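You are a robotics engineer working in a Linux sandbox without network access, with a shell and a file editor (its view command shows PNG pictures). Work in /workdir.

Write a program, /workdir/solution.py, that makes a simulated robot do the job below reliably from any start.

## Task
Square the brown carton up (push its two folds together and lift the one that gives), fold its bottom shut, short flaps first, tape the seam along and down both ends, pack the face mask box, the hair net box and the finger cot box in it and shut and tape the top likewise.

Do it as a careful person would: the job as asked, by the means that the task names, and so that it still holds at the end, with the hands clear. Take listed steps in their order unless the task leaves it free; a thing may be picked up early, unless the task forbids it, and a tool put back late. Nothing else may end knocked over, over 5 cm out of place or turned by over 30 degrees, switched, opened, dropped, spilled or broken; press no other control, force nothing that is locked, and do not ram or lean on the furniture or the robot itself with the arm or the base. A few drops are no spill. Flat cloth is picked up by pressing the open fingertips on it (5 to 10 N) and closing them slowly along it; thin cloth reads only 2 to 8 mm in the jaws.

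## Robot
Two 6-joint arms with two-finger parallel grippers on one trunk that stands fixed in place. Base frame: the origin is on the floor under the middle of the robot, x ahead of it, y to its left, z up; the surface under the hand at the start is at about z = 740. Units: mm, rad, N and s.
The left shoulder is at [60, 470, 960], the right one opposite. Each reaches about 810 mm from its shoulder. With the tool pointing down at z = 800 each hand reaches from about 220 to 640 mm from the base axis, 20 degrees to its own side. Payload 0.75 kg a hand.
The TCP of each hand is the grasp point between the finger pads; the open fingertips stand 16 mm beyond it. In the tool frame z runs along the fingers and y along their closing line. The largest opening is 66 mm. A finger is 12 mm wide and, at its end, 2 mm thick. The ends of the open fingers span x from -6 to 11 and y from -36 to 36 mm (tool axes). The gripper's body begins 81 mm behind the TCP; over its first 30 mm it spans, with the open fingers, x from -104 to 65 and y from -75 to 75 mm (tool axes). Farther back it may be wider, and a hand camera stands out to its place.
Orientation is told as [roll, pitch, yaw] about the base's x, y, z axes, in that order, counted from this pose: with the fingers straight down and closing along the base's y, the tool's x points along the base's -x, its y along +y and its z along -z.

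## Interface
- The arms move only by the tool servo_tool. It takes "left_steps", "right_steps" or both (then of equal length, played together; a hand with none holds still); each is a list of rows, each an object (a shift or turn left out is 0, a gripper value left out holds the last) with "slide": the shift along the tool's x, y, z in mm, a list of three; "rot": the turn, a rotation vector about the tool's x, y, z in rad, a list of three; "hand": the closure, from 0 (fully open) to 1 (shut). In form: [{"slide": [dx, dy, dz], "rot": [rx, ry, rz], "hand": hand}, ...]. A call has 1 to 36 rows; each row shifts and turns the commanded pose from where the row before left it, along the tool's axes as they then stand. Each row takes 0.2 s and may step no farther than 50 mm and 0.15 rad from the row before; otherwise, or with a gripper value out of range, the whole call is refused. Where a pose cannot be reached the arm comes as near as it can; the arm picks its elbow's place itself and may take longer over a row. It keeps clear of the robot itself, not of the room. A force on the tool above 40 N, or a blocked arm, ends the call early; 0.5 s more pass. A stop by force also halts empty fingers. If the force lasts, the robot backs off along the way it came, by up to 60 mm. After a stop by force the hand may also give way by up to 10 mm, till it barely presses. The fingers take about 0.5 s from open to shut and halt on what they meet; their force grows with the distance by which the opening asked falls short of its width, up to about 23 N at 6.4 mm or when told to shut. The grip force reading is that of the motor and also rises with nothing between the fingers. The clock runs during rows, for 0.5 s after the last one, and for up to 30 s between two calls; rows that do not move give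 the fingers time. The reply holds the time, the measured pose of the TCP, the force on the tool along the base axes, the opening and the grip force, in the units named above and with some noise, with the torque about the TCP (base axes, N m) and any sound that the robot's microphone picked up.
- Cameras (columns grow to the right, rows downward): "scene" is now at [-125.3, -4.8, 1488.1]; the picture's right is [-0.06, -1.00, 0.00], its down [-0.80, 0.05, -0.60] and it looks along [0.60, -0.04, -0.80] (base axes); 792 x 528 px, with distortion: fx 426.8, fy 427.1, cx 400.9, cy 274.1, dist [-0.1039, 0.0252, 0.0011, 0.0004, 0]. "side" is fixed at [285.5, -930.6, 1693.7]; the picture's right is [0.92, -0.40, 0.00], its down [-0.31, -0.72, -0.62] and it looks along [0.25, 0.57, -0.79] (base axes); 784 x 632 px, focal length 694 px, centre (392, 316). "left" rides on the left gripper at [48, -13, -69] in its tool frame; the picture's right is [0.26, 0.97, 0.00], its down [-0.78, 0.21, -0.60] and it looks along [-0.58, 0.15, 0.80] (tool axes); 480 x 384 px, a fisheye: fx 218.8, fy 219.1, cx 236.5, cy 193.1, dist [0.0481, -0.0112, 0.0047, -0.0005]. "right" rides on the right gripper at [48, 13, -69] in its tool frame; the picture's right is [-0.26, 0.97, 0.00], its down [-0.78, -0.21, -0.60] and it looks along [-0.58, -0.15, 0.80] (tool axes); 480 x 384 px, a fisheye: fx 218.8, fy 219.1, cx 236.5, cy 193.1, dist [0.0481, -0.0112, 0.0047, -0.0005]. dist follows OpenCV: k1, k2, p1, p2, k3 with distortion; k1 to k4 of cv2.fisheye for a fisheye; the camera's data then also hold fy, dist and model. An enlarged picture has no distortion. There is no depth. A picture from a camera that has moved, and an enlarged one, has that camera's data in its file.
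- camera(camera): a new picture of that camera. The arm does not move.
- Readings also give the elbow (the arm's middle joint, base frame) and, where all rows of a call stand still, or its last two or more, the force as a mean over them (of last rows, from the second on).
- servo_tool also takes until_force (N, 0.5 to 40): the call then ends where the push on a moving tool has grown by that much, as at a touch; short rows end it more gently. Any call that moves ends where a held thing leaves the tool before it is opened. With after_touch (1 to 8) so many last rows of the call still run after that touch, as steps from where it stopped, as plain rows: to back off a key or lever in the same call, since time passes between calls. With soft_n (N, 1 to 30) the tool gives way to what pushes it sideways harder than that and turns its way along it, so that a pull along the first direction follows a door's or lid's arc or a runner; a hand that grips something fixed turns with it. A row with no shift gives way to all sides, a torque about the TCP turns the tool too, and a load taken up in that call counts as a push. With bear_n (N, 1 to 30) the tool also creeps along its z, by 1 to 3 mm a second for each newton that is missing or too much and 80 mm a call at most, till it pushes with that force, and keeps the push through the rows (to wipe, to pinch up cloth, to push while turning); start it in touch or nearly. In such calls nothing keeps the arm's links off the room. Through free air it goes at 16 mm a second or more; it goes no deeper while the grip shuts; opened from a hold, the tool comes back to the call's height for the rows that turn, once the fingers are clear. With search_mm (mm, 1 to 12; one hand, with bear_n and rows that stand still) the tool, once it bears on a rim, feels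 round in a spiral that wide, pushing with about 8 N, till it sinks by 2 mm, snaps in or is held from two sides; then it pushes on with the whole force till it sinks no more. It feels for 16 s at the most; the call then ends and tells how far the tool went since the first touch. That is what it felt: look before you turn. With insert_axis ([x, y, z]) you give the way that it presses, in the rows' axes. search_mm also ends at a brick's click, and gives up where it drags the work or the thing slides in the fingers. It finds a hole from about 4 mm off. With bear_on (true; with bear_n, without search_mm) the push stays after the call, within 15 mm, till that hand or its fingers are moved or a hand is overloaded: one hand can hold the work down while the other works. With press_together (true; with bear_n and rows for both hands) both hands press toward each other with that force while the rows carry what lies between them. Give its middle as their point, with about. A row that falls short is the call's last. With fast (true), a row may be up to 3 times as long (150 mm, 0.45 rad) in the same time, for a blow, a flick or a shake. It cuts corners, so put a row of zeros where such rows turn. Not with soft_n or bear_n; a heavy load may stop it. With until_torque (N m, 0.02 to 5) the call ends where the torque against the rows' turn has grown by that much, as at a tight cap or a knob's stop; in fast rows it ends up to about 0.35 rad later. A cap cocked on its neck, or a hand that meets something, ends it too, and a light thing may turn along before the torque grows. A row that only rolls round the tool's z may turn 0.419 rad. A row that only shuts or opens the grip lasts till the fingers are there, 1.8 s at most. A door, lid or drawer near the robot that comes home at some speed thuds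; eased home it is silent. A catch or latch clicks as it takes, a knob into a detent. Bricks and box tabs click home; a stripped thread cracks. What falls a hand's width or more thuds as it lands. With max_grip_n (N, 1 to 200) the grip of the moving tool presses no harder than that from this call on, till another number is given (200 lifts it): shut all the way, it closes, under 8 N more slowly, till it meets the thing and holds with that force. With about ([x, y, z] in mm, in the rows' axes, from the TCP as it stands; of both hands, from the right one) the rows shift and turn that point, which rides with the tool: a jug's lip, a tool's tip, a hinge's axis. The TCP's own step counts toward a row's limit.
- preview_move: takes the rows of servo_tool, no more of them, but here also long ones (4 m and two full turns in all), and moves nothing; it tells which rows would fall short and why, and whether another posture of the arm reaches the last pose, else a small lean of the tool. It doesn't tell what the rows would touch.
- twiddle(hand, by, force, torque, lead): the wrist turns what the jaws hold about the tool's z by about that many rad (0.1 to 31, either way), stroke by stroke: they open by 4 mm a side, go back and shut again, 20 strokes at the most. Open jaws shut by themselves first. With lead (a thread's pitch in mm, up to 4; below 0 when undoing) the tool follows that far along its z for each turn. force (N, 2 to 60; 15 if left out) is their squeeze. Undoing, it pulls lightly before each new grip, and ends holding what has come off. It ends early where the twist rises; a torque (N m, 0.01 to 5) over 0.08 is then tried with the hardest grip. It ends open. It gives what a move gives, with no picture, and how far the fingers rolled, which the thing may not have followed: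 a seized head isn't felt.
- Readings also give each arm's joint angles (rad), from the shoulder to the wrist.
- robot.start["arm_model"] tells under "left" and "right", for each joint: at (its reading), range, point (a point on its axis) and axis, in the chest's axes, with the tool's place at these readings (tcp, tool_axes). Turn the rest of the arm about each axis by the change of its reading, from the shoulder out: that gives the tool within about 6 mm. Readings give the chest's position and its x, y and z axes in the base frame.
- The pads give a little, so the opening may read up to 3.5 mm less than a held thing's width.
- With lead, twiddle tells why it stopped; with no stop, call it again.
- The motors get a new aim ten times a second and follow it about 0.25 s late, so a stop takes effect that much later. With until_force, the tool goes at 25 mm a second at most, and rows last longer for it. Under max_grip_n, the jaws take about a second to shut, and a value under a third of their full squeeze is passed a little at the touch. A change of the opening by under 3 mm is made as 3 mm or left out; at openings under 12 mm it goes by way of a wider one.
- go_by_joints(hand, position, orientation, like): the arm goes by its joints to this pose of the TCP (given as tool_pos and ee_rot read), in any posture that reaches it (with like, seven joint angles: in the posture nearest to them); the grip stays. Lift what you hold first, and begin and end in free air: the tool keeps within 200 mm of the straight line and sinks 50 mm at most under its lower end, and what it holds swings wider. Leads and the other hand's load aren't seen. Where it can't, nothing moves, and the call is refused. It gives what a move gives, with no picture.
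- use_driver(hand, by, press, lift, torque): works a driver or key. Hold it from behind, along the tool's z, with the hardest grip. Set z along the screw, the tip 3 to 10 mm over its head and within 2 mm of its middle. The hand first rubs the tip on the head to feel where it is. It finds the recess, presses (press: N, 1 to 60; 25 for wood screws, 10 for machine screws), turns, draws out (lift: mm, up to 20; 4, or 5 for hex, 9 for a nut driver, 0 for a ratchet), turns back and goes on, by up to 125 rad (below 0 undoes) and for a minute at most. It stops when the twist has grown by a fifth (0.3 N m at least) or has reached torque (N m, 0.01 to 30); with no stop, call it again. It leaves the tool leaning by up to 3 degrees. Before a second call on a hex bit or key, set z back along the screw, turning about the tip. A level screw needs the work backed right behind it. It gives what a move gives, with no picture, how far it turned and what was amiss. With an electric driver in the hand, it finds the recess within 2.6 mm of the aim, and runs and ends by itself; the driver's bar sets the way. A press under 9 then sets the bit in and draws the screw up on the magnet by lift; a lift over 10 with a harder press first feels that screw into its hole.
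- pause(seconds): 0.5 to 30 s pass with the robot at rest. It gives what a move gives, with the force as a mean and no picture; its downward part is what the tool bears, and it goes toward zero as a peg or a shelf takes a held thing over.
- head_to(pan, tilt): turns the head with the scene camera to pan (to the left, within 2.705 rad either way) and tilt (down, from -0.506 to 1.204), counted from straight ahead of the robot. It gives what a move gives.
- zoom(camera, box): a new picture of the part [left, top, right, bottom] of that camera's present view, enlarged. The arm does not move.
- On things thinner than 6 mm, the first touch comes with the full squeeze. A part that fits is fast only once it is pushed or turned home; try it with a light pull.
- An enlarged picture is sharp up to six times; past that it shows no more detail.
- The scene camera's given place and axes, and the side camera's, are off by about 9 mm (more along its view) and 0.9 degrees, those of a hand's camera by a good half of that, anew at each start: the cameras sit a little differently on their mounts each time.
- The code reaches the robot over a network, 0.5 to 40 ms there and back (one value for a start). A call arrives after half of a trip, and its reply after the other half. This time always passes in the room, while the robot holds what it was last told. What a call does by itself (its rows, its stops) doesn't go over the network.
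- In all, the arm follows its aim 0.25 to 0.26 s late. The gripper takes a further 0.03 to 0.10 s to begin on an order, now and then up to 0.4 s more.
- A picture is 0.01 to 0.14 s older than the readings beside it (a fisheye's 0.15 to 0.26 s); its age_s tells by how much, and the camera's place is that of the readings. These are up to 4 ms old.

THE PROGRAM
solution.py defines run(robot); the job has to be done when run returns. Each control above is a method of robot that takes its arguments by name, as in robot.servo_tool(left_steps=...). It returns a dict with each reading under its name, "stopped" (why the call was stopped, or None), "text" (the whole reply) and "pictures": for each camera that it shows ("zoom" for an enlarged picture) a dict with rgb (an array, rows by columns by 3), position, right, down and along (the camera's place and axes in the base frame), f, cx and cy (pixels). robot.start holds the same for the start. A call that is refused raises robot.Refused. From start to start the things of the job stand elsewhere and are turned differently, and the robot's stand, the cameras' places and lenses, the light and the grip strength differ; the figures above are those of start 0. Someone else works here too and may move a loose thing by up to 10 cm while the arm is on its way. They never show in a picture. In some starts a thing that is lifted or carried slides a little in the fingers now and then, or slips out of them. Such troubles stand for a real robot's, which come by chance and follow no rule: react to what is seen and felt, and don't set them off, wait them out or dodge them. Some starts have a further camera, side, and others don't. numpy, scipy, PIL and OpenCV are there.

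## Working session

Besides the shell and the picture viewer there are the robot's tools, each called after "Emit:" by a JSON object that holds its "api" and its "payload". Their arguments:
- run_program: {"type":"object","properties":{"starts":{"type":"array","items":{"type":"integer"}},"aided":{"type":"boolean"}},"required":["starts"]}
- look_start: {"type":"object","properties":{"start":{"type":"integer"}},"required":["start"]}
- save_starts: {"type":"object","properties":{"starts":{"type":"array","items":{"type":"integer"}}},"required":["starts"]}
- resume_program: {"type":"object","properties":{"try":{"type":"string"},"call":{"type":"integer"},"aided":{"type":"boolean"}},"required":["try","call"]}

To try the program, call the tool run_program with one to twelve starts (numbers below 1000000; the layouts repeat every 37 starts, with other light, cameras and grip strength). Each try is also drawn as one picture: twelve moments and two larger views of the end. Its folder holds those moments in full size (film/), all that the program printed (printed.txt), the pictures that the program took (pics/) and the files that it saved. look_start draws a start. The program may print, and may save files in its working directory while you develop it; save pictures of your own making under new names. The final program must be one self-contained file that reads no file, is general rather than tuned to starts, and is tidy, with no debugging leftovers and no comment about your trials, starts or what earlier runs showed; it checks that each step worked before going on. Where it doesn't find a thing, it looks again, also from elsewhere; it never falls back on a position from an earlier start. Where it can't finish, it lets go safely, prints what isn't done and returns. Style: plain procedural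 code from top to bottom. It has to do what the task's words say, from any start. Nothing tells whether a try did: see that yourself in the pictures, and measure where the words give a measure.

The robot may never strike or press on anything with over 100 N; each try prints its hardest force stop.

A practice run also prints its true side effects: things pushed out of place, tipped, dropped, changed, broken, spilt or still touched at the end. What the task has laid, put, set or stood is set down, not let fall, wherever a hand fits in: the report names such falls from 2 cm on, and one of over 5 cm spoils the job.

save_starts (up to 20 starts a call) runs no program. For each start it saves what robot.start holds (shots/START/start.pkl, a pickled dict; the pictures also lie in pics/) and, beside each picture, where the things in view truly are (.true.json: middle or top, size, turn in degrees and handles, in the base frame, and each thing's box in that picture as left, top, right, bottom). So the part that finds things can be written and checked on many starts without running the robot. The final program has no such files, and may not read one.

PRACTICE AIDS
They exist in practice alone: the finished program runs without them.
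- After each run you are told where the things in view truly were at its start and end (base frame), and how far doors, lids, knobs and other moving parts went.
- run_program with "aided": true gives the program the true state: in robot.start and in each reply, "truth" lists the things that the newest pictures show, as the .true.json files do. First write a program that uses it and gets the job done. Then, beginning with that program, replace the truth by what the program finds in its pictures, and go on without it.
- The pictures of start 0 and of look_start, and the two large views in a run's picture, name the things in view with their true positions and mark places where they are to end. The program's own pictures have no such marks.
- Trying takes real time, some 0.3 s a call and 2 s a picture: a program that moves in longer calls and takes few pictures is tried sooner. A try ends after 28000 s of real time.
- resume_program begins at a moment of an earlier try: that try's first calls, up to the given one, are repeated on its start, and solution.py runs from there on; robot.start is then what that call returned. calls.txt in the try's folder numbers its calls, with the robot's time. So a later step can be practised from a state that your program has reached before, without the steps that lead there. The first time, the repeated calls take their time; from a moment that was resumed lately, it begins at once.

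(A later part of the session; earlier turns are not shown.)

```bash
cd /workdir; python3 tools/final.py /tmp/final.py; wc /tmp/final.py; sed -n 1,420p /tmp/final.py
```

```text
/tmp/final.py 2116 lines, longest 168
undefined set() unused set()
hover unused {'u', 'hub'}
worth unused {'n'}
hover unused {'c', 'e'}
 2116 13687 96087 /tmp/final.py
"""Squares a flat carton up, shuts and tapes its bottom, packs three boxes in it, and shuts and tapes its top.

Lengths are in mm and forces in N; angles are in degrees, except those of joints. A pose is (p, R): the TCP and the tool's
axes as columns, in the base frame. Of the carton, c is the middle, e the long direction (toward the right hand) and a the
direction across it (away from the robot). S holds what the program has learnt about the robot and the things.
"""
import math
from contextlib import suppress
import numpy as np
import cv2
from scipy.spatial.transform import Rotation
from scipy.optimize import least_squares
from scipy.sparse.csgraph import shortest_path

S = {}
HANDS = ('left', 'right')
SIDE = {'left': 1.0, 'right': -1.0}
DOWN = np.diag([-1.0, 1.0, -1.0])
X, Y, Z = np.eye(3)
NOTHING = np.zeros(3)
TABLE, UPRIGHT, BOTTOM_UP = 740.0, 793.0, 876.0
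LIMITS = np.array([[-3.054, 3.054], [-1.815, 1.221], [0.035, 2.82], [-3.054, 3.054], [-1.832, 2.199], [-3.054, 3.054]])
GIVE = np.array([0.0, 2.6, 3.0, 12.0, 11.0, 12.0]) / 1000
SOFT = np.array([11.5, 3.5, 5.0, 12.0, 10.0, 20.0]) / 1000
DRAG = np.array([1.5, 6.0, 5.0, 1.5, 1.5, 3.0]) / 1000


class Failed(Exception):
    pass


# ---------------------------------------------------------------- geometry

def vec(*a):
    return np.array(a, float)


def cos(deg):
    return math.cos(math.radians(deg))


def sin(deg):
    return math.sin(math.radians(deg))


def heading(deg):
    return vec(cos(deg), sin(deg), 0)


def azimuth(v):
    return math.degrees(math.atan2(v[1], v[0]))


def unit(v):
    v = np.asarray(v, float)
    return v / np.linalg.norm(v)


def rotm(v):
    return cv2.Rodrigues(np.asarray(v, float))[0]


def rotv(R):
    return Rotation.from_matrix(R).as_rotvec()


def turn(axis, deg):
    return rotm(unit(axis) * math.radians(deg))


def frame(z, y=None, x=None):
    """Tool axes with the fingers along z, and y or x as near to the given direction as can be."""
    z = unit(z)
    x = unit(np.cross(y, z)) if y is not None else unit(x - z * np.dot(x, z))
    return np.column_stack([x, np.cross(z, x), z])


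def lean(n, deg):
    """Tool axes leaning back toward the level direction n, with the jaws closing across it and the camera below."""
    return frame(-n * sin(deg) - Z * cos(deg), x=n * cos(deg) - Z * sin(deg))


def shifted(pose, d):
    return pose[0] + d, pose[1]


def backed(pose, mm):
    return shifted(pose, -pose[1][:, 2] * mm)


def homeward(hand, p):
    """The level direction from p to a shoulder."""
    return unit(vec(60 - p[0], 470 * SIDE[hand] - p[1], 0))


def reaching(hand, p, deg):
    """The pose with the fingertips at p and the hand leaning back toward its shoulder."""
    return tip(p, lean(homeward(hand, p), deg))


def in_line(hand, p, y):
    """The pose with the fingertips at p, closing along y, and in the arm's upright plane, so that the forearm need not roll."""
    at = p, None
    for _ in range(2):
        z = np.cross(y, np.cross(Z, homeward(hand, at[0])))
        at = tip(p, frame(-z * np.sign(z[2]), y=y))
    return at


def slab(centre, axes, half):
    """A block: its middle, its three axes as rows and its half sizes."""
    return np.asarray(centre, float), np.asarray(axes, float), np.asarray(half, float)


def upright(centre, d, half):
    return slab(centre, [d, np.cross(Z, d), Z], half)


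def between(a, b, t):
    return a[0] + (b[0] - a[0]) * t, a[1] @ rotm(rotv(a[1].T @ b[1]) * t)


def rows_needed(a, b, step, spin):
    return max(1, math.ceil(max(np.linalg.norm(b[0] - a[0]) / step, np.linalg.norm(rotv(a[1].T @ b[1])) / spin) - 1e-6))


def tip(p, R, off=(2.5, 0, 16)):
    """The pose that puts a point of the tool, by default the fingertips' middle, at p."""
    return np.asarray(p, float) - R @ np.array(off, float), R


# ---------------------------------------------------------------- the arms' kinematics

def arm_points(hand, q):
    """Shoulder, elbow, wrist, TCP, tool axes and joint axes for six joint angles."""
    s = -SIDE[hand]
    shoulder = vec(60, 470 * SIDE[hand], 960)
    upper = rotm(Z * s * q[0]) @ rotm(Y * q[1])
    elbow = shoulder + upper @ vec(59.55, 0, 300)
    fore = upper @ rotm(Y * (q[2] - math.pi / 2))
    wrist = elbow + fore[:, 0] * 300
    bent = fore @ rotm(X * s * q[3]) @ rotm(Y * q[4])
    R = bent @ rotm(X * s * q[5])
    tool = np.column_stack([-R[:, 2], R[:, 1], R[:, 0]])
    axes = np.array([Z * s, upper[:, 1], upper[:, 1], fore[:, 0] * s, bent[:, 1], bent[:, 0] * s])
    return shoulder, elbow, wrist, wrist + 199.8 * tool[:, 2], tool, axes


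def tool_at(hand, q):
    return arm_points(hand, q)[3:5]


def arm_joints(hand, p, R, like=None):
    """Joint angles for a pose, with the elbow up and the wrist nearest to like; None if out of reach."""
    s = -SIDE[hand]
    w = p - 199.8 * R[:, 2] - vec(60, 470 * SIDE[hand], 960)
    az, r = math.atan2(w[1], w[0]), math.hypot(w[0], w[1])
    d, a = np.linalg.norm(w), 305.85
    if not 60 < d < a + 300:
        return None
    q1 = math.atan2(r, w[2]) - math.acos((a * a + d * d - 300 ** 2) / (2 * a * d)) - 0.19595
    q2 = math.pi - math.acos((a * a + 300 ** 2 - d * d) / (2 * a * 300)) + 0.19595
    M = (rotm(Z * az) @ rotm(Y * (q1 + q2 - math.pi / 2))).T @ np.column_stack([R[:, 2], R[:, 1], -R[:, 0]])
    q4 = math.acos(np.clip(M[0, 0], -1, 1))
    both = [vec(s * az, q1, q2, s * math.atan2(k * M[1, 0], -k * M[2, 0]), k * q4, s * math.atan2(k * M[0, 1], k * M[0, 2])) for k in (1, -1)]
    q = both[0] if like is None else min(both, key=lambda q: np.abs(q - like).sum())
    if like is not None and q4 < 0.03 and abs(like[4]) < 1:
        q[3:] = like[3], q[4] * math.cos(q[3] - like[3]), like[5] + (q[3] + q[5] - like[3] - like[5] + math.pi) % (2 * math.pi) - math.pi
    return q


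def margin(q):
    """How far, in rad, the joints are from their limits and the arm from its full stretch."""
    return -9.0 if q is None else min((q - LIMITS[:, 0]).min(), (LIMITS[:, 1] - q).min(), q[2] - 0.25)


def in_reach(hand, pose):
    """The pose, leant toward the shoulder about the tool's working point, by 15 degrees at most, if the arm needs that to get there."""
    p, R = pose
    point = p + R @ S['point'][hand]
    for _ in range(50):
        q = arm_joints(hand, p, R)
        if q is not None and q[2] > 0.48 and q[1] < 1.16:
            break
        M = turn(np.cross(p - 199.8 * R[:, 2] - point, vec(60, 470 * SIDE[hand], 960) - point), 0.3)
        p, R = point + M @ (p - point), M @ R
    return p, R


def easy(hand, pose):
    """The joint angles for a pose with the least twist in the wrist."""
    both = [arm_joints(hand, *in_reach(hand, pose), vec(0, 0, 0, 0, k * 9, 0)) for k in (1, -1)]
    if both[0] is None:
        raise Failed('the %s hand cannot reach %s' % (hand, np.round(pose[0])))
    return min(both, key=lambda q: abs(q[3]) + abs(q[5]) + 9 * (margin(q) < 0))


def slack(hand, poses):
    """The least margin along a row of poses, also from a straight wrist, and the joint angles, for the better wrist posture."""
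    best, poses = (-9.0, []), [in_reach(hand, pose) for pose in poses]
    for k in (9, -9):
        way = [vec(0, 0, 0, 0, k, 0)]
        for pose in poses:
            way.append(arm_joints(hand, *pose, way[-1]))
            if way[-1] is None:
                return best
        way = np.unwrap(way[1:], axis=0)
        bend = way[:, 4] * np.exp(1j * way[:, 3])
        least = min(*map(margin, way), np.abs(np.linspace(bend, np.r_[bend[1:], bend[-1]], 9)).min())
        if least > best[0]:
            best = (least, way)
    return best


def sag(hand, q):
    """How far the soft joints give under the weight of the arm and its load."""
    shoulder, elbow, wrist, p, R, axes = arm_points(hand, q)
    mass, centre = S['load'][hand]
    weights = [(0.8, shoulder * 0.3 + elbow * 0.7, 1), (0.73, elbow * 0.45 + wrist * 0.55, 2), (0.12, wrist + R[:, 2] * 45, 4),
               (0.6, p + R @ vec(-10, 0, -100), 5), (mass, p + R @ centre, 5)]
    torque = np.zeros(6)
    for m, c, last in weights:
        arms = c - np.array([shoulder, shoulder, elbow, wrist, wrist, wrist])
        torque[:last + 1] += (m * 0.00981 * (arms[:, 0] * axes[:, 1] - arms[:, 1] * axes[:, 0]))[:last + 1]
    return GIVE * torque


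def strain(hand, q, push):
    """How far beyond its place the arm must be aimed for the fingertips to push with a force."""
    shoulder, elbow, wrist, p, R, axes = arm_points(hand, q)
    arms = p + R @ S['point'][hand] - np.array([shoulder, shoulder, elbow, wrist, wrist, wrist])
    return SOFT * (np.cross(arms, push) * axes).sum(1) / 1000


# ---------------------------------------------------------------- readings and motion

def take(reply):
    if 'left_tool_pos' in reply:
        S['last'] = reply
    S['heard'] += reply.get('heard', '').split(', ')
    return reply


def read_pose(hand):
    r = S['last']
    return np.array(r[hand + '_tool_pos'], float), Rotation.from_euler('xyz', r[hand + '_ee_rot']).as_matrix() @ DOWN


def joints(hand):
    """The true joint angles: the readings with their calibrated offsets."""
    return np.delete(np.array(S['last'][hand + '_joint angles'], float), 2) + S['bias'][hand]


def pose(hand):
    return tool_at(hand, joints(hand))


def width(hand):
    return S['last'][hand + '_grip_width']


def aim(hand):
    return tool_at(hand, S['q'][hand])


def lag(hand):
    """How far a hand's working point is behind its aim."""
    (p, R), (p2, R2) = pose(hand), aim(hand)
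    return p2 - p + (R2 - R) @ S['point'][hand]


def resync(*hands):
    """Takes the arms' present places as their aims, as the servo does after a stop."""
    for h in hands:
        S['q'][h], S['sent'][h], S['lead'][h], S['push'][h] = joints(h), read_pose(h), np.zeros(6), np.zeros(3)


def begin(robot):
    S.update(robot=robot, last=robot.start, heard=[], things=dict(FIXED, clutter=CLUTTER), loose=set(HANDS), scene=np.zeros(6), fallen=set())
    for key in ('q', 'sent', 'lead', 'push', 'bias', 'mount', 'load', 'point', 'held', 'white', 'place', 'size', 'packed'):
        S[key] = {}
    for h in HANDS:
        S['bias'][h], S['mount'][h] = np.zeros(6), np.zeros(6)
        unload(h)
        resync(h)


def holding(hand):
    return len(S['held'][hand]) > 0


def unload(hand):
    S['load'][hand], S['point'][hand], S['held'][hand] = (0.0, np.zeros(3)), Z * 16, np.zeros((0, 4))


def check_hands():
    """Notes a thing that has slipped out of a hand, and where it may have fallen."""
    for h in filter(holding, HANDS):
        go(h, aim(h), grip=0, rest=5)
        if width(h) < 15:
            unload(h)
            S['fallen'].add(S['carried'])
            S['place'][S['carried'] + ' box' * (S['carried'] in BOXES)] = pose(h)[0] * (1, 1, 0)


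def jump(hand, q):
    """Goes by the joints to true joint angles, which also ties the servo's aim to ours."""
    order = q - S['bias'][hand] - sag(hand, q)
    p, R = tool_at(hand, order)
    rpy = Rotation.from_matrix(R @ DOWN).as_euler('xyz')
    try:
        reply = take(S['robot'].go_by_joints(hand=hand, position=p.tolist(), orientation=rpy.tolist(), like=np.insert(order, 2, 0).tolist()))
    except S['robot'].Refused as why:
        raise Failed('a move was refused: %s' % why)
    resync(*HANDS if reply['stopped'] else [hand])
    if reply['stopped']:
        raise Failed('a move was stopped: ' + reply['stopped'])
    S['q'][hand], S['sent'][hand], S['loose'] = arm_joints(hand, *tool_at(hand, q), joints(hand)), (p, R), S['loose'] - {hand}


def drive(ways, grip=None, push=None, **options):
    """Plays equally long lists of true joint angles, allowing for offsets, sag and friction."""
    orders = {}
    for h, way in ways.items():
        orders[h] = [S['sent'][h]]
        pushes = np.linspace(S['push'][h], (push or {}).get(h, S['push'][h]), len(way) + 1)[1:]
        for q, S['push'][h] in zip(way, pushes):
            change = q - S['q'][h]
            limit = np.maximum(DRAG, np.abs(S['lead'][h]) - 0.2 * np.abs(change).max())
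            S['lead'][h], S['q'][h] = np.clip(S['lead'][h] + 2 * change, -limit, limit), q
            orders[h].append(tool_at(h, q - S['bias'][h] - sag(h, q) + strain(h, q, S['push'][h]) + S['lead'][h]))
    rows = {h: [] for h in ways}
    for k in range(len(next(iter(ways.values())))):
        n = max(rows_needed(o[k], o[k + 1], 49, 0.148) for o in orders.values())
        for h, o in orders.items():
            for i in range(n):
                (p, R), (p2, R2) = between(o[k], o[k + 1], i / n), between(o[k], o[k + 1], (i + 1) / n)
                rows[h].append({'slide': (R.T @ (p2 - p)).tolist(), 'rot': rotv(R.T @ R2).tolist()})
    for h in ways:
        S['sent'][h] = orders[h][-1]
        if grip and h in grip:
            rows[h][0]['hand'] = float(np.clip(1 - grip[h] / 66, 0, 1))
    total = len(next(iter(rows.values())))
    size = math.ceil(total / math.ceil(total / 36))
    for first in range(0, total, size):
        reply = take(S['robot'].servo_tool(**{h + '_steps': r[first:first + size] for h, r in rows.items()}, **options))
        if reply['stopped']:
            resync(*HANDS)
            raise Failed('a move was stopped: ' + reply['stopped'])
        if 'out of reach' in reply['text']:
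            S['loose'] |= set(ways)
    for h in ways:
        if rows_needed(read_pose(h), S['sent'][h], 110, 0.4) > 1:
            resync(h)
            S['loose'].add(h)
            raise Failed('the %s arm fell short' % h)
        if abs(joints(h)[3] - S['q'][h][3]) > 1.6:
            S['q'][h] = arm_joints(h, *aim(h), joints(h))


def move(left=None, right=None, step=35, spin=0.13, rest=0, **options):
    """Takes the hands along straight lines through lists of poses (p, R), in step with each other."""
    goals = {h: [in_reach(h, p) for p in w] for h, w in (('left', left), ('right', right)) if w is not None}
    at = {h: aim(h) for h in goals}
    ways = {h: [S['q'][h]] for h in goals}
    for k in range(max(len(w) for w in goals.values())):
        to = {h: w[min(k, len(w) - 1)] for h, w in goals.items()}
        n = max(rows_needed(at[h], to[h], step, spin) for h in goals)
        for h in goals:
            for i in range(n):
                q = arm_joints(h, *between(at[h], to[h], (i + 1) / n), ways[h][-1])
                if margin(q) < 0 or abs(q[5] - ways[h][-1][5]) > 4:
                    raise Failed('the %s hand cannot reach %s' % (h, np.round(to[h][0])))
                ways[h].append(q)
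        at = to
    drive({h: w[1:] + w[-1:] * rest for h, w in ways.items()}, **options)


def go(hand, *poses, grip=None, push=None, **options):
    move(**{hand: poses}, grip=None if grip is None else {hand: grip}, push=None if push is None else {hand: push}, **options)


def glide(left=None, right=None, pace=0.09, rest=0, **options):
    """Takes the arms along straight lines in joint space through lists of joint angles."""
    goals = {h: list(w) for h, w in (('left', left), ('right', right)) if w is not None}
    ways = {h: [S['q'][h]] for h in goals}
    for k in range(max(len(w) for w in goals.values())):
        legs = {h: (ways[h][-1], w[min(k, len(w) - 1)]) for h, w in goals.items()}
        n = max(1, math.ceil(max(np.abs((b - a) * vec(1, 1, 1, 0.7, 0.8, 0.7)).max() for a, b in legs.values()) / pace))
        for h, (a, b) in legs.items():
            ways[h] += [a + (b - a) * (i + 1) / n for i in range(n)]
    drive({h: w[1:] + w[-1:] * rest for h, w in ways.items()}, **options)


def jaws(hand, opening, **options):
    drive({hand: [S['q'][hand]]}, grip={hand: opening}, **options)


def settle(*hands, within=1.5):
    """Nudges free hands till they rest where they are aimed."""
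    for _ in range(4):
        off = [h for h in hands if np.linalg.norm(pose(h)[0] - aim(h)[0]) > within]
        if not off:
            return
        for h in off:
            S['lead'][h] = np.clip(S['lead'][h] + np.clip(arm_joints(h, *aim(h), joints(h)) - joints(h), -0.02, 0.02) * 0.9, -0.035, 0.035)
        drive({h: [S['q'][h]] * 2 for h in off})


# ---------------------------------------------------------------- free ways

FIXED = {'table': upright((500, 0, TABLE - 100), X, (900, 1500, 100)), 'stand': upright((-100, 0, 700), X, (245, 700, 165)),
         'mast': upright((-200, 0, 1200), X, (150, 90, 500)), 'back': upright((900, -300, 800), X, (190, 700, 170))}
CLUTTER = upright((450, 0, TABLE), X, (300, 900, 70))
FINGER = vec((2.5, 1, 11, 6), (2.5, 5, -4, 10), (2, 11, -30, 19), (2, 6, -58, 24))
GRIPPER = vec(*[(0, y, -93, 21) for y in (-57, -20, 20, 57)], (-52, 0, -120, 27), (-90, 0, -120, 27), (46, -13, -86, 21), (46, 13, -86, 21),
              (0, 0, -135, 35), (0, 0, -170, 35), *[(x, y, -88, 11) for x in (-12, 12) for y in (-67, 67)])


def balls(hand, q, opening=None, held=True):
```

```bash
sed -n 420,900p /tmp/final.py
```

```text
def balls(hand, q, opening=None, held=True):
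    """Rows of x, y, z and radius that cover an arm, its gripper and what it holds."""
    shoulder, elbow, wrist, p, R, _ = arm_points(hand, q)
    finger = FINGER + vec(0, (width(hand) if opening is None else opening) / 2, 0, 0)
    tool = np.vstack([finger, finger * vec(1, -1, 1, 1), GRIPPER, S['held'][hand][:None if held else 0]])
    tool[:, :3] = p + tool[:, :3] @ R.T
    fore = np.linspace(np.r_[wrist, 36], np.r_[elbow, 45], 7)
    return np.vstack([tool, fore, np.linspace(np.r_[shoulder * 0.4 + elbow * 0.6, 50], np.r_[shoulder - Z * 10, 65], 3)])


def gap_to(B, blocks):
    """The least distance between balls and blocks."""
    C, A, H = (np.array(v) for v in zip(*blocks))
    out = np.abs(np.einsum('mij,nmj->nmi', A, B[:, None, :3] - C)) - H
    return (np.linalg.norm(np.maximum(out, 0), axis=2) + np.minimum(out.max(2), 0) - B[:, 3:]).min()


def gap_between(A, B):
    return (np.linalg.norm(A[:, None, :3] - B[:, :3], axis=2) - A[:, 3:] - B[:, 3]).min()


def body_gap(B):
    """How far an arm's balls are from where the robot halts them in front of its own stand."""
    return gap_to(B, [FIXED['stand']]) - 24


def clearance(B, there):
    """How far an arm's balls are from the things, from the other arm's balls, and its hand from its own shoulder."""
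    return min(gap_to(B[:-2], list(S['things'].values())), body_gap(B[:-3]) + 15, gap_between(B, there), gap_between(B[:-10], B[-3:]))


def ease(hand, poses, opening=60, ignore=('carton', 'table')):
    """How comfortably an arm passes through poses, from 0 (at a joint's limit, or touching something) to 1; and its first joint angles."""
    least, way = slack(hand, poses)
    if least < 0:
        return least, None
    B = np.array([balls(hand, q, opening)[:-3] for q in way])
    gap = gap_to(np.vstack(B), [block for name, block in S['things'].items() if name not in ignore])
    return min(1, least / 0.2, (gap + 4) / 24, (body_gap(np.vstack(B[:, -7:])) + 4) / 16, (B[:, 8:, 2] - B[:, 8:, 3] - TABLE).min() / 15), way[0]


def free_way(hand, goal):
    """Joint angles through which the arm gets to its goal clear of the things and of the other arm."""
    other = HANDS[hand == 'left']
    there, rng = balls(other, S['q'][other]), np.random.default_rng(0)
    ends = [S['q'][hand], goal]
    end_balls = [balls(hand, q) for q in ends]
    end_gaps = [clearance(B, there) for B in end_balls]

    def free(q):
        B = balls(hand, q)
        return clearance(B, there) > min([30] + [g - 3 + 0.15 * np.abs(B - E).max() for g, E in zip(end_gaps, end_balls)])

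    nodes = list(ends)
    for q in ends:
        for back, up in ((60, 0), (0, 60), (120, 30), (60, 120), (0, 200), (140, 140)):
            nodes.append(arm_joints(hand, *shifted(backed(tool_at(hand, q), back), Z * up), q))
    for spread in (0, 0.25, 0.5, 0.8):
        nodes += [ends[0] + (goal - ends[0]) * rng.random() + (rng.normal(0, 1, 6) - vec(0, 1, 0, 0, 0, 0)) * spread for _ in range(40 * bool(spread))]
        nodes = ends + [q for q in nodes[2:] if margin(q) > 0 and free(q)]
        cost = np.linalg.norm((np.array(nodes)[:, None] - nodes) * vec(1, 1, 1, 0.5, 0.6, 0.4), axis=2) + 0.15
        passed = set()
        for _ in range(300):
            before = shortest_path(cost, indices=0, return_predecessors=True)[1]
            if before[1] < 0:
                break
            way = [1]
            while way[0]:
                way.insert(0, before[way[0]])
            for i, j in set(zip(way, way[1:])) - passed:
                between_them = np.linspace(nodes[i], nodes[j], int(np.abs(nodes[i] - nodes[j]).max() / 0.04) + 3)[1:-1]
                if not all(free(q) for q in rng.permutation(between_them)):
                    cost[i, j] = cost[j, i] = 0
                    break
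                passed.add((i, j))
            else:
                return [nodes[i] for i in way[1:]]
    raise Failed('no free way for the %s arm' % hand)


def travel(hand, to, grip=None, pace=0.1, rest=0):
    """Takes a hand through free air to a pose or to joint angles. The stretch where the wrist is straight is left to the joints."""
    def along(way, rest=0):
        glide(**{hand: way}, pace=pace, rest=rest, grip=None if grip is None else {hand: grip}, push={hand: NOTHING})

    goal, way = easy(hand, to) if isinstance(to, tuple) else to, []
    if hand in S['loose']:
        resync(hand)
        if body_gap(balls(hand, joints(hand))[:-3]) < 10:
            go(hand, shifted(aim(hand), vec(6, 0, 50)), step=10)
        jump(hand, joints(hand))
    nodes = [S['q'][hand]] + free_way(hand, goal)
    for a, b in zip(nodes, nodes[1:]):
        straight = [q for q in np.linspace(a, b, 60) if abs(q[4]) < 0.2]
        if straight:
            along(way + straight[:1])
            for q in np.linspace(straight[0], straight[-1], int(np.abs(straight[-1] - straight[0]).max() / 0.7) + 2)[1:]:
                jump(hand, q)
            way = []
        way.append(b)
    along(way, rest)
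    if np.abs(joints(hand) - goal).max() > 0.25 or hand in S['loose']:
        jump(hand, goal)


def enter(hand, poses, **options):
    """Takes a hand to the first of some poses, in the posture from which it best gets through the others."""
    least, way = slack(hand, poses)
    if least < 0:
        raise Failed('the %s hand cannot reach %s' % (hand, np.round(poses[0][0])))
    travel(hand, way[0], **options)


def park(*hands):
    """Takes hands to the side, out of the scene camera's view."""
    for h in hands:
        goal = easy(h, reaching(h, vec(340, 560 * SIDE[h], 1060), 0))
        if np.abs(goal - S['q'][h]).max() > 0.15:
            travel(h, goal, pace=0.12)
            jump(h, goal)


def withdraw(*hands):
    """Opens empty hands where they are near something, backs them off and parks them."""
    def room(to):
        q = arm_joints(h, *in_reach(h, to), S['q'][h])
        return -9 if q is None else min(0.05, margin(q), body_gap(balls(h, q)[:-3]) / 200)

    for h in hands:
        if gap_to(balls(h, joints(h))[:-10], list(S['things'].values())) < 25:
            go(h, aim(h), grip=min(66, width(h) + 25), rest=2, push=NOTHING)
            go(h, max([backed(aim(h), 60), shifted(backed(aim(h), 30), Z * 50), shifted(aim(h), Z * 50)], key=room), step=12)
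    park(*hands)


# ---------------------------------------------------------------- pictures

TINTS = {'card': (51, 32, 0.135), 'tape': (58, 11, 0.47), 'red': (0, 22, 0.45),
         'face mask': (224, 20, 0.33), 'hair net': (291, 30, 0.3), 'finger cot': (81, 11, 0.42)}
CORNERS = vec(*[(i, j, k) for i in (-1, 1) for j in (-1, 1) for k in (-1, 1)])


def corners(block):
    return block[0] + CORNERS * block[2] @ block[1]


def project(pic, P):
    """Pixels of base-frame points in a picture."""
    d = (P - pic['position']) @ np.array([pic['right'], pic['down'], pic['along']]).T
    xy, k = d[..., :2] / np.maximum(d[..., 2:], 5), pic.get('dist')
    if pic.get('model') == 'fisheye':
        r = np.linalg.norm(d[..., :2], axis=-1, keepdims=True) + 1e-9
        t = np.arctan2(r, d[..., 2:])
        xy = d[..., :2] / r * t * np.polyval([*k[::-1], 1], t * t)
    elif k is not None:
        xy = xy * np.polyval([k[1], k[0], 1], (xy * xy).sum(-1, keepdims=True))
    return xy * (pic['f'], pic.get('fy', pic['f'])) + (pic['cx'], pic['cy'])


def pixels(rows, columns):
    return np.dstack(np.meshgrid(np.arange(columns), np.arange(rows)))


def rays(pic, uv):
    """Directions of the pixels of an undistorted picture."""
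    return (uv - vec(pic['cx'], pic['cy'])) / pic['f'] @ np.array([pic['right'], pic['down']]) + pic['along']


def on_level(pic, uv, z):
    d = rays(pic, uv)
    return pic['position'] + d * (z - pic['position'][2]) / d[..., 2:]


def moved(pic, x):
    """A camera shifted by x[:3] and turned by x[3:] degrees."""
    R = rotm(np.radians(x[3:]))
    return dict(pic, position=pic['position'] + x[:3], **{k: R @ pic[k] for k in ('right', 'down', 'along')})


def sampled(pic, image, P):
    """An image's values at the points P, of shape (rows, columns, 3); zero outside it."""
    return cv2.remap(image, project(pic, P).astype(np.float32), None, cv2.INTER_LINEAR)


def table_grid(xs, ys, z=TABLE):
    return np.dstack([*np.meshgrid(xs, ys, indexing='ij'), np.full((len(xs), len(ys)), z)])


def table_colour(pic):
    """The colour of the table, which is the palest wide thing in view."""
    rgb = sampled(pic, pic['rgb'], table_grid(np.arange(340, 680, 8), np.arange(-750, 150, 8))).reshape(-1, 3)
    rgb = rgb[rgb[:, 2] > 25]
    return np.median(rgb[rgb[:, 2] >= np.percentile(rgb[:, 2], 80)], axis=0)


def developed(pic):
    """Adds hue, chroma and lightness against the table, and where the robot doesn't block the view."""
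    rgb = cv2.GaussianBlur(pic['rgb'].astype(np.float32), (0, 0), 1.0) / np.float32(pic['white']) + 0.05
    u, v = np.log(rgb[..., 0] / rgb[..., 1]), np.log(rgb[..., 1] / rgb[..., 2])
    pic = dict(pic, smooth=cv2.GaussianBlur(np.float32(pic['rgb']), (0, 0), 0.6), hue=np.degrees(np.arctan2(v, u)), chroma=np.hypot(u, v), light=rgb.max(2))
    ahead = on_level(pic, pixels(*u.shape), 865)[..., 0] - 25 * (pic['position'][0] > 0)
    arms = np.uint8(ahead < 180)
    for ball in pic['robot']:
        d = ball[:3] - pic['position']
        if d @ pic['along'] > ball[3]:
            cv2.circle(arms, np.int32(project(pic, ball[:3])), int(pic['f'] * ball[3] * np.linalg.norm(d) / (d @ pic['along']) ** 2), 1, -1)
    grey = np.uint8((pic['light'] < 0.6) & (tinted(pic, 'card') < 0.3) & (pic['chroma'] < 0.3))
    hidden = (arms & cv2.morphologyEx(grey, cv2.MORPH_OPEN, np.ones((5, 5))) > 0) | (pic['rgb'].max(2) == 0)
    pic['clear'] = 1 - cv2.dilate(np.float32(hidden | (ahead < 140)), np.ones((7, 7)))
    return pic


def bare(pic):
    """A picture without what developing added, to be kept in little memory."""
    return {key: value for key, value in pic.items() if key not in ('smooth', 'hue', 'chroma', 'light', 'clear')}


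def tinted(pic, *names):
    """How surely each pixel has one of the named colours."""
    found = 0
    for hue, spread, chroma in (TINTS[name] for name in names):
        near = np.abs((pic['hue'] - hue + 180) % 360 - 180) < spread
        found = np.maximum(found, near * np.clip((pic['chroma'] / chroma - 0.65) / 0.7, 0, 1))
    return np.float32(found)


def face_table():
    """Turns the head to the table and notes the scene camera's data and the table's colour in it."""
    take(S['robot'].head_to(pan=-0.17, tilt=0.9))
    pic = take(S['robot'].camera(camera='scene'))['pictures']['scene']
    S['white']['scene'], S['head'] = table_colour(pic), dict(pic, rgb=pic['rgb'].shape[1::-1])


def look(points):
    """An enlarged picture of the scene camera round the points."""
    u = project(S['head'], points)
    box = np.clip([u.min(0) - 8, u.max(0) + 8], [(0, 0), (60, 60)], [np.subtract(S['head']['rgb'], 60), S['head']['rgb']])
    pic = take(S['robot'].zoom(camera='scene', box=box.ravel().astype(int).tolist()))['pictures']['zoom']
    spheres = np.vstack([balls(h, joints(h), held=False) for h in HANDS]) + vec(0, 0, 0, 22)
    return developed(dict(moved(pic, S['scene']), white=S['white']['scene'], robot=spheres))


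def hand_view(hand):
    """A hand camera's picture without its distortion, centred a little ahead of the fingertips."""
    raw = take(S['robot'].camera(camera=hand))['pictures'][hand]
    p, R = read_pose(hand)
    A = frame(R @ vec(-0.3, 0, 0.95), y=-R[:, 0])
    pic = dict(position=vec(*raw['position']), right=A[:, 0], down=A[:, 1], along=A[:, 2], f=250.0, cx=352.0, cy=192.0)
    pic['rgb'] = sampled(raw, raw['rgb'], pic['position'] + rays(pic, pixels(448, 704)))
    fingers = np.vstack([np.linspace((2, s * (width(hand) / 2 + 1), 13, 9), (-2, s * (width(hand) / 2 + 15), -40, 22), 12) for s in (-1, 1)])
    fingers[:, :3] = p + fingers[:, :3] @ R.T
    if hand not in S['white']:
        S['white'][hand] = table_colour(raw)
    other = HANDS[hand == 'left']
    return dict(pic, white=S['white'][hand], robot=np.vstack([fingers, balls(other, joints(other), held=False) + vec(0, 0, 0, 10)]))


def hand_camera_error(hand, q, pic, mount, bias):
    """The shift and turn of a hand's camera, at the joint readings q, that come from its mount and the joints' offsets."""
    (p0, R0), (p, R) = tool_at(hand, q), tool_at(hand, q + bias)
    return p + R @ (R0.T @ (pic['position'] - p0) + mount[:3]) - pic['position'], R @ rotm(np.radians(mount[3:])) @ R0.T


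def hand_look(hand):
    pic = developed(hand_view(hand))
    shift, R = hand_camera_error(hand, joints(hand) - S['bias'][hand], pic, S['mount'][hand], S['bias'][hand])
    return moved(pic, np.r_[shift, np.degrees(rotv(R))])


# ---------------------------------------------------------------- fitting shapes to pictures

def rim(shapes, covers):
    """Points on the outline of convex shapes, each given by its corners' pixels, where no cover hides it.
    Each point is told by two corners and its share of the way between them; the outward normals follow."""
    U, starts = np.vstack(shapes + covers), np.cumsum([0] + [len(u) for u in shapes + covers])
    hulls = [k + cv2.convexHull(np.float32(u), returnPoints=False).ravel() for k, u in zip(starts, shapes + covers)]
    normals = [(U[np.roll(h, -1)] - U[h]) @ vec((0, -1), (1, 0)) for h in hulls]
    rows = [(i, j, (k + 0.5) / count, *unit(n)) for h, normal in zip(hulls[:len(shapes)], normals) for i, j, n in zip(h, np.roll(h, -1), normal)
            for count in [min(80, int(np.linalg.norm(n) / 6 + 0.6))] for k in range(count)]
    i, j, t, n = (part.squeeze() for part in np.hsplit(np.array(rows + [(0, 0, 0, 0, 0)] * 2), [1, 2, 3]))
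    i, j, t = i.astype(int), j.astype(int), t[:, None]
    keep = n.any(1)
    for k, (h, normal) in enumerate(zip(hulls, normals)):
        for out in (0.2, 4) if k < len(shapes) else (-5, 5):
            keep &= ((U[i] + (U[j] - U[i]) * t + n * out) @ normal.T > (U[h] * normal).sum(1)).any(1)
    return i[keep], j[keep], t[keep], n[keep]


def edges(pic, seen, u, n, reach):
    """How far from each pixel u along its normal the seen patch ends (nan if it doesn't), and whether the view is clear there."""
    def along(image, steps):
        return cv2.remap(image, np.float32(u[:, None] + n[:, None] * steps[..., None]), None, cv2.INTER_LINEAR)

    w = 3 + reach // 6
    s = np.arange(-reach - w, reach + w + 1)
    total, hidden = np.cumsum(along(seen, s), 1), np.cumsum(1 - along(pic['clear'], s), 1)
    clear = hidden[:, 2 * w:] - hidden[:, :-2 * w] < 0.5
    step = (2 * total[:, w:-w] - total[:, :-2 * w] - total[:, 2 * w:]) / w * clear
    best = (step * (1 - 0.4 * np.abs(s[w:-w]) / reach)).argmax(1)
    fine = (best - reach + 0.5)[:, None] + np.arange(-4.5, 5.6, 0.5)
    rgb = along(pic['smooth'], fine)
    rise = np.maximum(np.diff((rgb * (rgb[:, -1:] - rgb[:, :1])).sum(2)), 1e-4)[:, 4:-4] ** 3
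    off = (rise * (fine[:, 4:-5] + 0.25)).sum(1) / rise.sum(1)
    return np.where(step[np.arange(len(u)), best] > 0.4, off, np.nan), clear[:, reach]


def fit(pic, seen, draw, x0, spread, reaches=(24, 12, 6, 3), covers=lambda x: []):
    """Changes x till the shapes draw(x) have the outline of what is seen; spread tells how far each number may be off.
    Returns x, the weight matrix of what the picture tells about it, and the share of the outline that disagrees."""
    x, spread = vec(*x0), vec(*spread)
    for reach in np.repeat(reaches, 2):
        i, j, t, n = rim(draw(x), covers(x))
        if len(i) < 12:
            return x, np.zeros((len(x), len(x))), 1.0
        U = np.array([np.vstack(draw(x + d)) for d in np.vstack([x * 0, np.diag(spread / 100)])])
        u = U[:, i] + (U[:, j] - U[:, i]) * t
        off, clear = edges(pic, seen, u[0], n, reach)
        J, found, off, change = ((u[1:] - u[0]) * n).sum(2).T * 100, np.isfinite(off), np.nan_to_num(off), x * 0
        for scale in (reach, reach / 2, reach / 4, reach / 4):
            left = off - J @ change
            trust = found / (1 + (left / scale) ** 2) ** 2 / (4 + reach)
            weight = J.T * trust @ J
            change = np.linalg.solve(weight + np.eye(len(x)), J.T * trust @ off - (x - x0) / spread)
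        x += change * spread
    return x, weight / np.outer(spread, spread), 1 - (found & (np.abs(left) < 3.5)).sum() / ((clear | found).sum() + 3)


def seek(pic, seen, draw, x0, z, yaws):
    """The shift along the table and the turn, of x0's first three numbers, that best lay draw(x) over what is seen."""
    small, tried = cv2.resize((seen - 0.3) * pic['clear'], None, fx=0.2, fy=0.2, interpolation=cv2.INTER_AREA), []
    h, w = small.shape
    for yaw in yaws:
        x, shape = vec(*x0[:2], x0[2] + yaw, *x0[3:]), np.zeros_like(small)
        for u in draw(x):
            cv2.fillConvexPoly(shape, cv2.convexHull(np.int32(u * 1.6 - 3)), 1, shift=3)
        _, best, _, at = cv2.minMaxLoc(cv2.matchTemplate(np.pad(small, ((h // 2,), (w // 2,))), shape, cv2.TM_CCORR))
        x[:2] = on_level(pic, project(pic, vec(*x[:2], z)) + (at - vec(w // 2, h // 2)) * 5, z)[:2]
        tried.append((best * (1 - abs(yaw) / 4000), x))
    return max(tried, key=lambda t: t[0])[1]


def drawn(pic, solids):
    return [project(pic, P) for P in solids]


# ---------------------------------------------------------------- finding things

WHOLE_TABLE = vec(*[(x, y, z) for x in (170, 720) for y in (-800, 420) for z in (TABLE, TABLE + 60)])
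BOXES = {'face mask': vec(115, 52, 42), 'hair net': vec(105, 50, 38), 'finger cot': vec(90, 46, 34)}


def level(d):
    return np.column_stack([d, np.cross(Z, d), Z])


def carton_solids(c, e, across, shear, upper, lower):
    """Walls and flaps round a middle. The flaps' angles go left, right, front, back; the upper ones lie toward e x across."""
    up, d, solids = np.cross(e, across), e * cos(shear) + across * sin(shear), []
    walls = ((-d, -e * 120, 85, 47), (d, e * 120, 85, 47), (e, -d * 85, 120, 51), (-e, d * 85, 120, 51))
    for (along, mid, length, half), *folds in zip(walls, upper, lower):
        out = np.cross(along, up)
        mid = c + mid + out * 1.75
        solids.append(corners(slab(mid, [along, up, out], (length, half, 1.75))))
        for end, deg in zip((up, -up), folds):
            flap = end * cos(deg) - out * sin(deg)
            solids.append(corners(slab(mid + end * half + flap * 43, [along, flap, end * sin(deg) + out * cos(deg)], (length - 3, 43, 1.75))))
    return solids


def lying_solids(x, y, yaw, shear=2, creased=0):
    return carton_solids(vec(x, y, TABLE + 3.5 + 85 * sin(shear)), heading(yaw), Z, shear, (creased, 0, 0, 0), (0, 0, 0, 0))


def standing_solids(z, x, y, yaw, shear, *upper):
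    """The carton with its middle at the height z, standing on its flaps or on its shut bottom."""
    return carton_solids(vec(x, y, z), heading(yaw), heading(yaw + 90), shear, upper, [90 * (z == UPRIGHT)] * 4)


def gun_solids(hub, axes):
    roll = vec(*[(55 * cos(d), 55 * sin(d), w) for d in range(0, 360, 15) for w in (-24, 25)])
    handle = vec(*[(u, -27 + v * i, w * j) for u in (-187, -57) for v, w in ((12, 12), (8, 16)) for i in (-1, 1) for j in (-1, 1)])
    return [hub + P @ axes.T for P in (roll, handle)]


def gun_covers(hub, axes):
    """The run of tape from the roll to the roller, and the side plate; they hide parts of the roll."""
    strand = vec(*[(u, v, w) for u, v in ((44, 32), (97, -60), (105, -30)) for w in (-24, 25)])
    plate = vec(*[(u, v, w) for u, v in ((-69, 12), (36, 12), (115, -58), (104, -69), (-69, -44)) for w in (-29, -26)])
    return [hub + P @ axes.T for P in (strand, plate)]


def box_block(name, x, y, yaw, foot=4, pitch=0, roll=0):
    half, axes = size_of(name) / 2, level(heading(yaw)) @ turn(Y, pitch) @ turn(X, roll)
    return slab((x, y, TABLE + foot + half[2]), axes.T, half)


def tray_block(x, y, yaw):
    return upright((x, y, TABLE + 5.5), heading(yaw), (85, 145, 5.5))


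def card_in(pic):
    return np.maximum(tinted(pic, 'card') - tinted(pic, 'tape'), 0)


def gun_in(pic):
    return cv2.morphologyEx(tinted(pic, 'red', 'tape'), cv2.MORPH_CLOSE, np.ones((7, 7)))


def tray_in(pic):
    return np.maximum(np.float32(pic['light'] < 0.55), tinted(pic, *BOXES))


def box_in(pic, name, z=TABLE + 40):
    """The hull of the largest patch of a box's colour, bridging its white labels; the box is at about the height z."""
    near = on_level(pic, pixels(*pic['hue'].shape), z)[..., 0] < 740
    colour = cv2.morphologyEx(np.uint8((tinted(pic, name) > 0.4) & near), cv2.MORPH_OPEN, np.ones((2, 2)))
    pieces = cv2.connectedComponents(colour)[1]
    colour *= np.bincount(pieces.ravel())[pieces] > 0.01 * colour.sum()
    gap = int(np.clip(22 * pic['f'] / (pic['position'][2] - z), 3, 70))
    count, patch = cv2.connectedComponents(cv2.dilate(colour, np.ones((gap, gap))))
    mask = np.zeros(colour.shape, np.float32)
    if count > 1:
        cv2.fillConvexPoly(mask, cv2.convexHull(cv2.findNonZero(colour * (patch == np.bincount(patch[colour > 0]).argmax()))), 1)
    return mask


def around(solids, mm):
    return np.vstack([P + vec(i, j, 0) * mm for P in solids for i in (-1, 1) for j in (-1, 1)])


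def viewpoints(hand, c, count):
    """Joint angles, as unlike each other as can be, from which a hand's camera looks at a point of the table."""
    other = HANDS[hand == 'left']
    rng, there, found = np.random.default_rng(len(S['place'])), balls(other, S['q'][other]), [S['q'][hand]]
    for _ in range(4000):
        camera = c + unit(rng.normal(0, 1, 3) + Z * 1.3 + homeward(hand, c) * 0.4) * rng.uniform(330, 480)
        R = frame(c - camera, y=rng.normal(0, 1, 3)) @ turn(Y, 12)
        q = arm_joints(hand, camera - R @ vec(48, 0, -69), R)
        if margin(q) > 0.15 and q[2] < 2.3 and q[4] > 0.3 and abs(q[3]) < 1.5 and abs(q[5]) < 2.2 and camera[2] > TABLE + 240 and camera[0] > 200:
            if clearance(balls(hand, q), there) > 60:
                found.append(q)
    found, chosen = np.array(found), [S['q'][hand]]
    for _ in range(count):
        chosen.append(found[np.linalg.norm((found[:, None] - chosen) * vec(2, 2, 2, 1.5, 2, 0.7), axis=2).min(1).argmax()])
    way = [chosen.pop(0)]
    while chosen:
        way.append(chosen.pop(int(np.argmin([np.abs(q - way[-1]).max() for q in chosen]))))
    return way[1:]


def locate(name, solids, seen_in, spread=(), rest=(), covers=lambda x: [], free=HANDS, hand=None, most=0.35):
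    """Fits solids(x), where x begins with a place and a turn on the table, to a picture of a thing. It looks where the thing last was,
    then over the whole table with the free hands out of the way, then with their cameras."""
    known = name in S['place']
    x0 = np.r_[S['place'].get(name, (420, -150, 0)), rest]
    for eye in [hand] * known + ['wide'] + list(free):
        if eye == 'wide':
            park(*free)
            hand, known, pic = None, False, look(WHOLE_TABLE)
        elif eye and not known:
            travel(eye, viewpoints(eye, vec(*x0[:2], TABLE), 1)[0], rest=3)
        if eye != 'wide':
            pic = hand_look(eye) if eye else look(around(solids(x0), 110))
        x = x0
        for most_turn, step, border in [(24, 8, 25)] if known else [(180, 20, 120), (180, 12, 50), (180, 6, 25)]:
            x = seek(pic, seen_in(pic), lambda x: drawn(pic, solids(x)), x, np.mean(solids(x0)[0][:, 2]), range(-most_turn, most_turn + 1, step))
            if eye not in HANDS:
                pic = look(around(solids(x), border))
        x, weight, bad = fit(pic, seen_in(pic), lambda x: drawn(pic, solids(x)), x, (20, 20, 6, *spread), covers=lambda x: drawn(pic, covers(x)))
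        doubt = np.sqrt(np.diag(np.linalg.inv(weight + np.diag(vec(20, 20, 6, *spread) ** -2))))
        if bad < most and doubt[:2].max() < 4:
            S['place'][name], S['picture'] = x[:3], pic
            return x
    raise Failed('the %s cannot be seen' % name)


def find_flat(**options):
    """The middle and the long direction of the flat carton; its short upper wall lies at the near end of that direction."""
    new = 'carton' not in S['place']
    depth, most = (1, 0.4) if S['scene'].any() else (15, 0.7)
    x = locate('carton', lambda x: lying_solids(*x[:3]) + S['head']['along'] * x[3], card_in, (depth,), (0,), most=most, **options)
```

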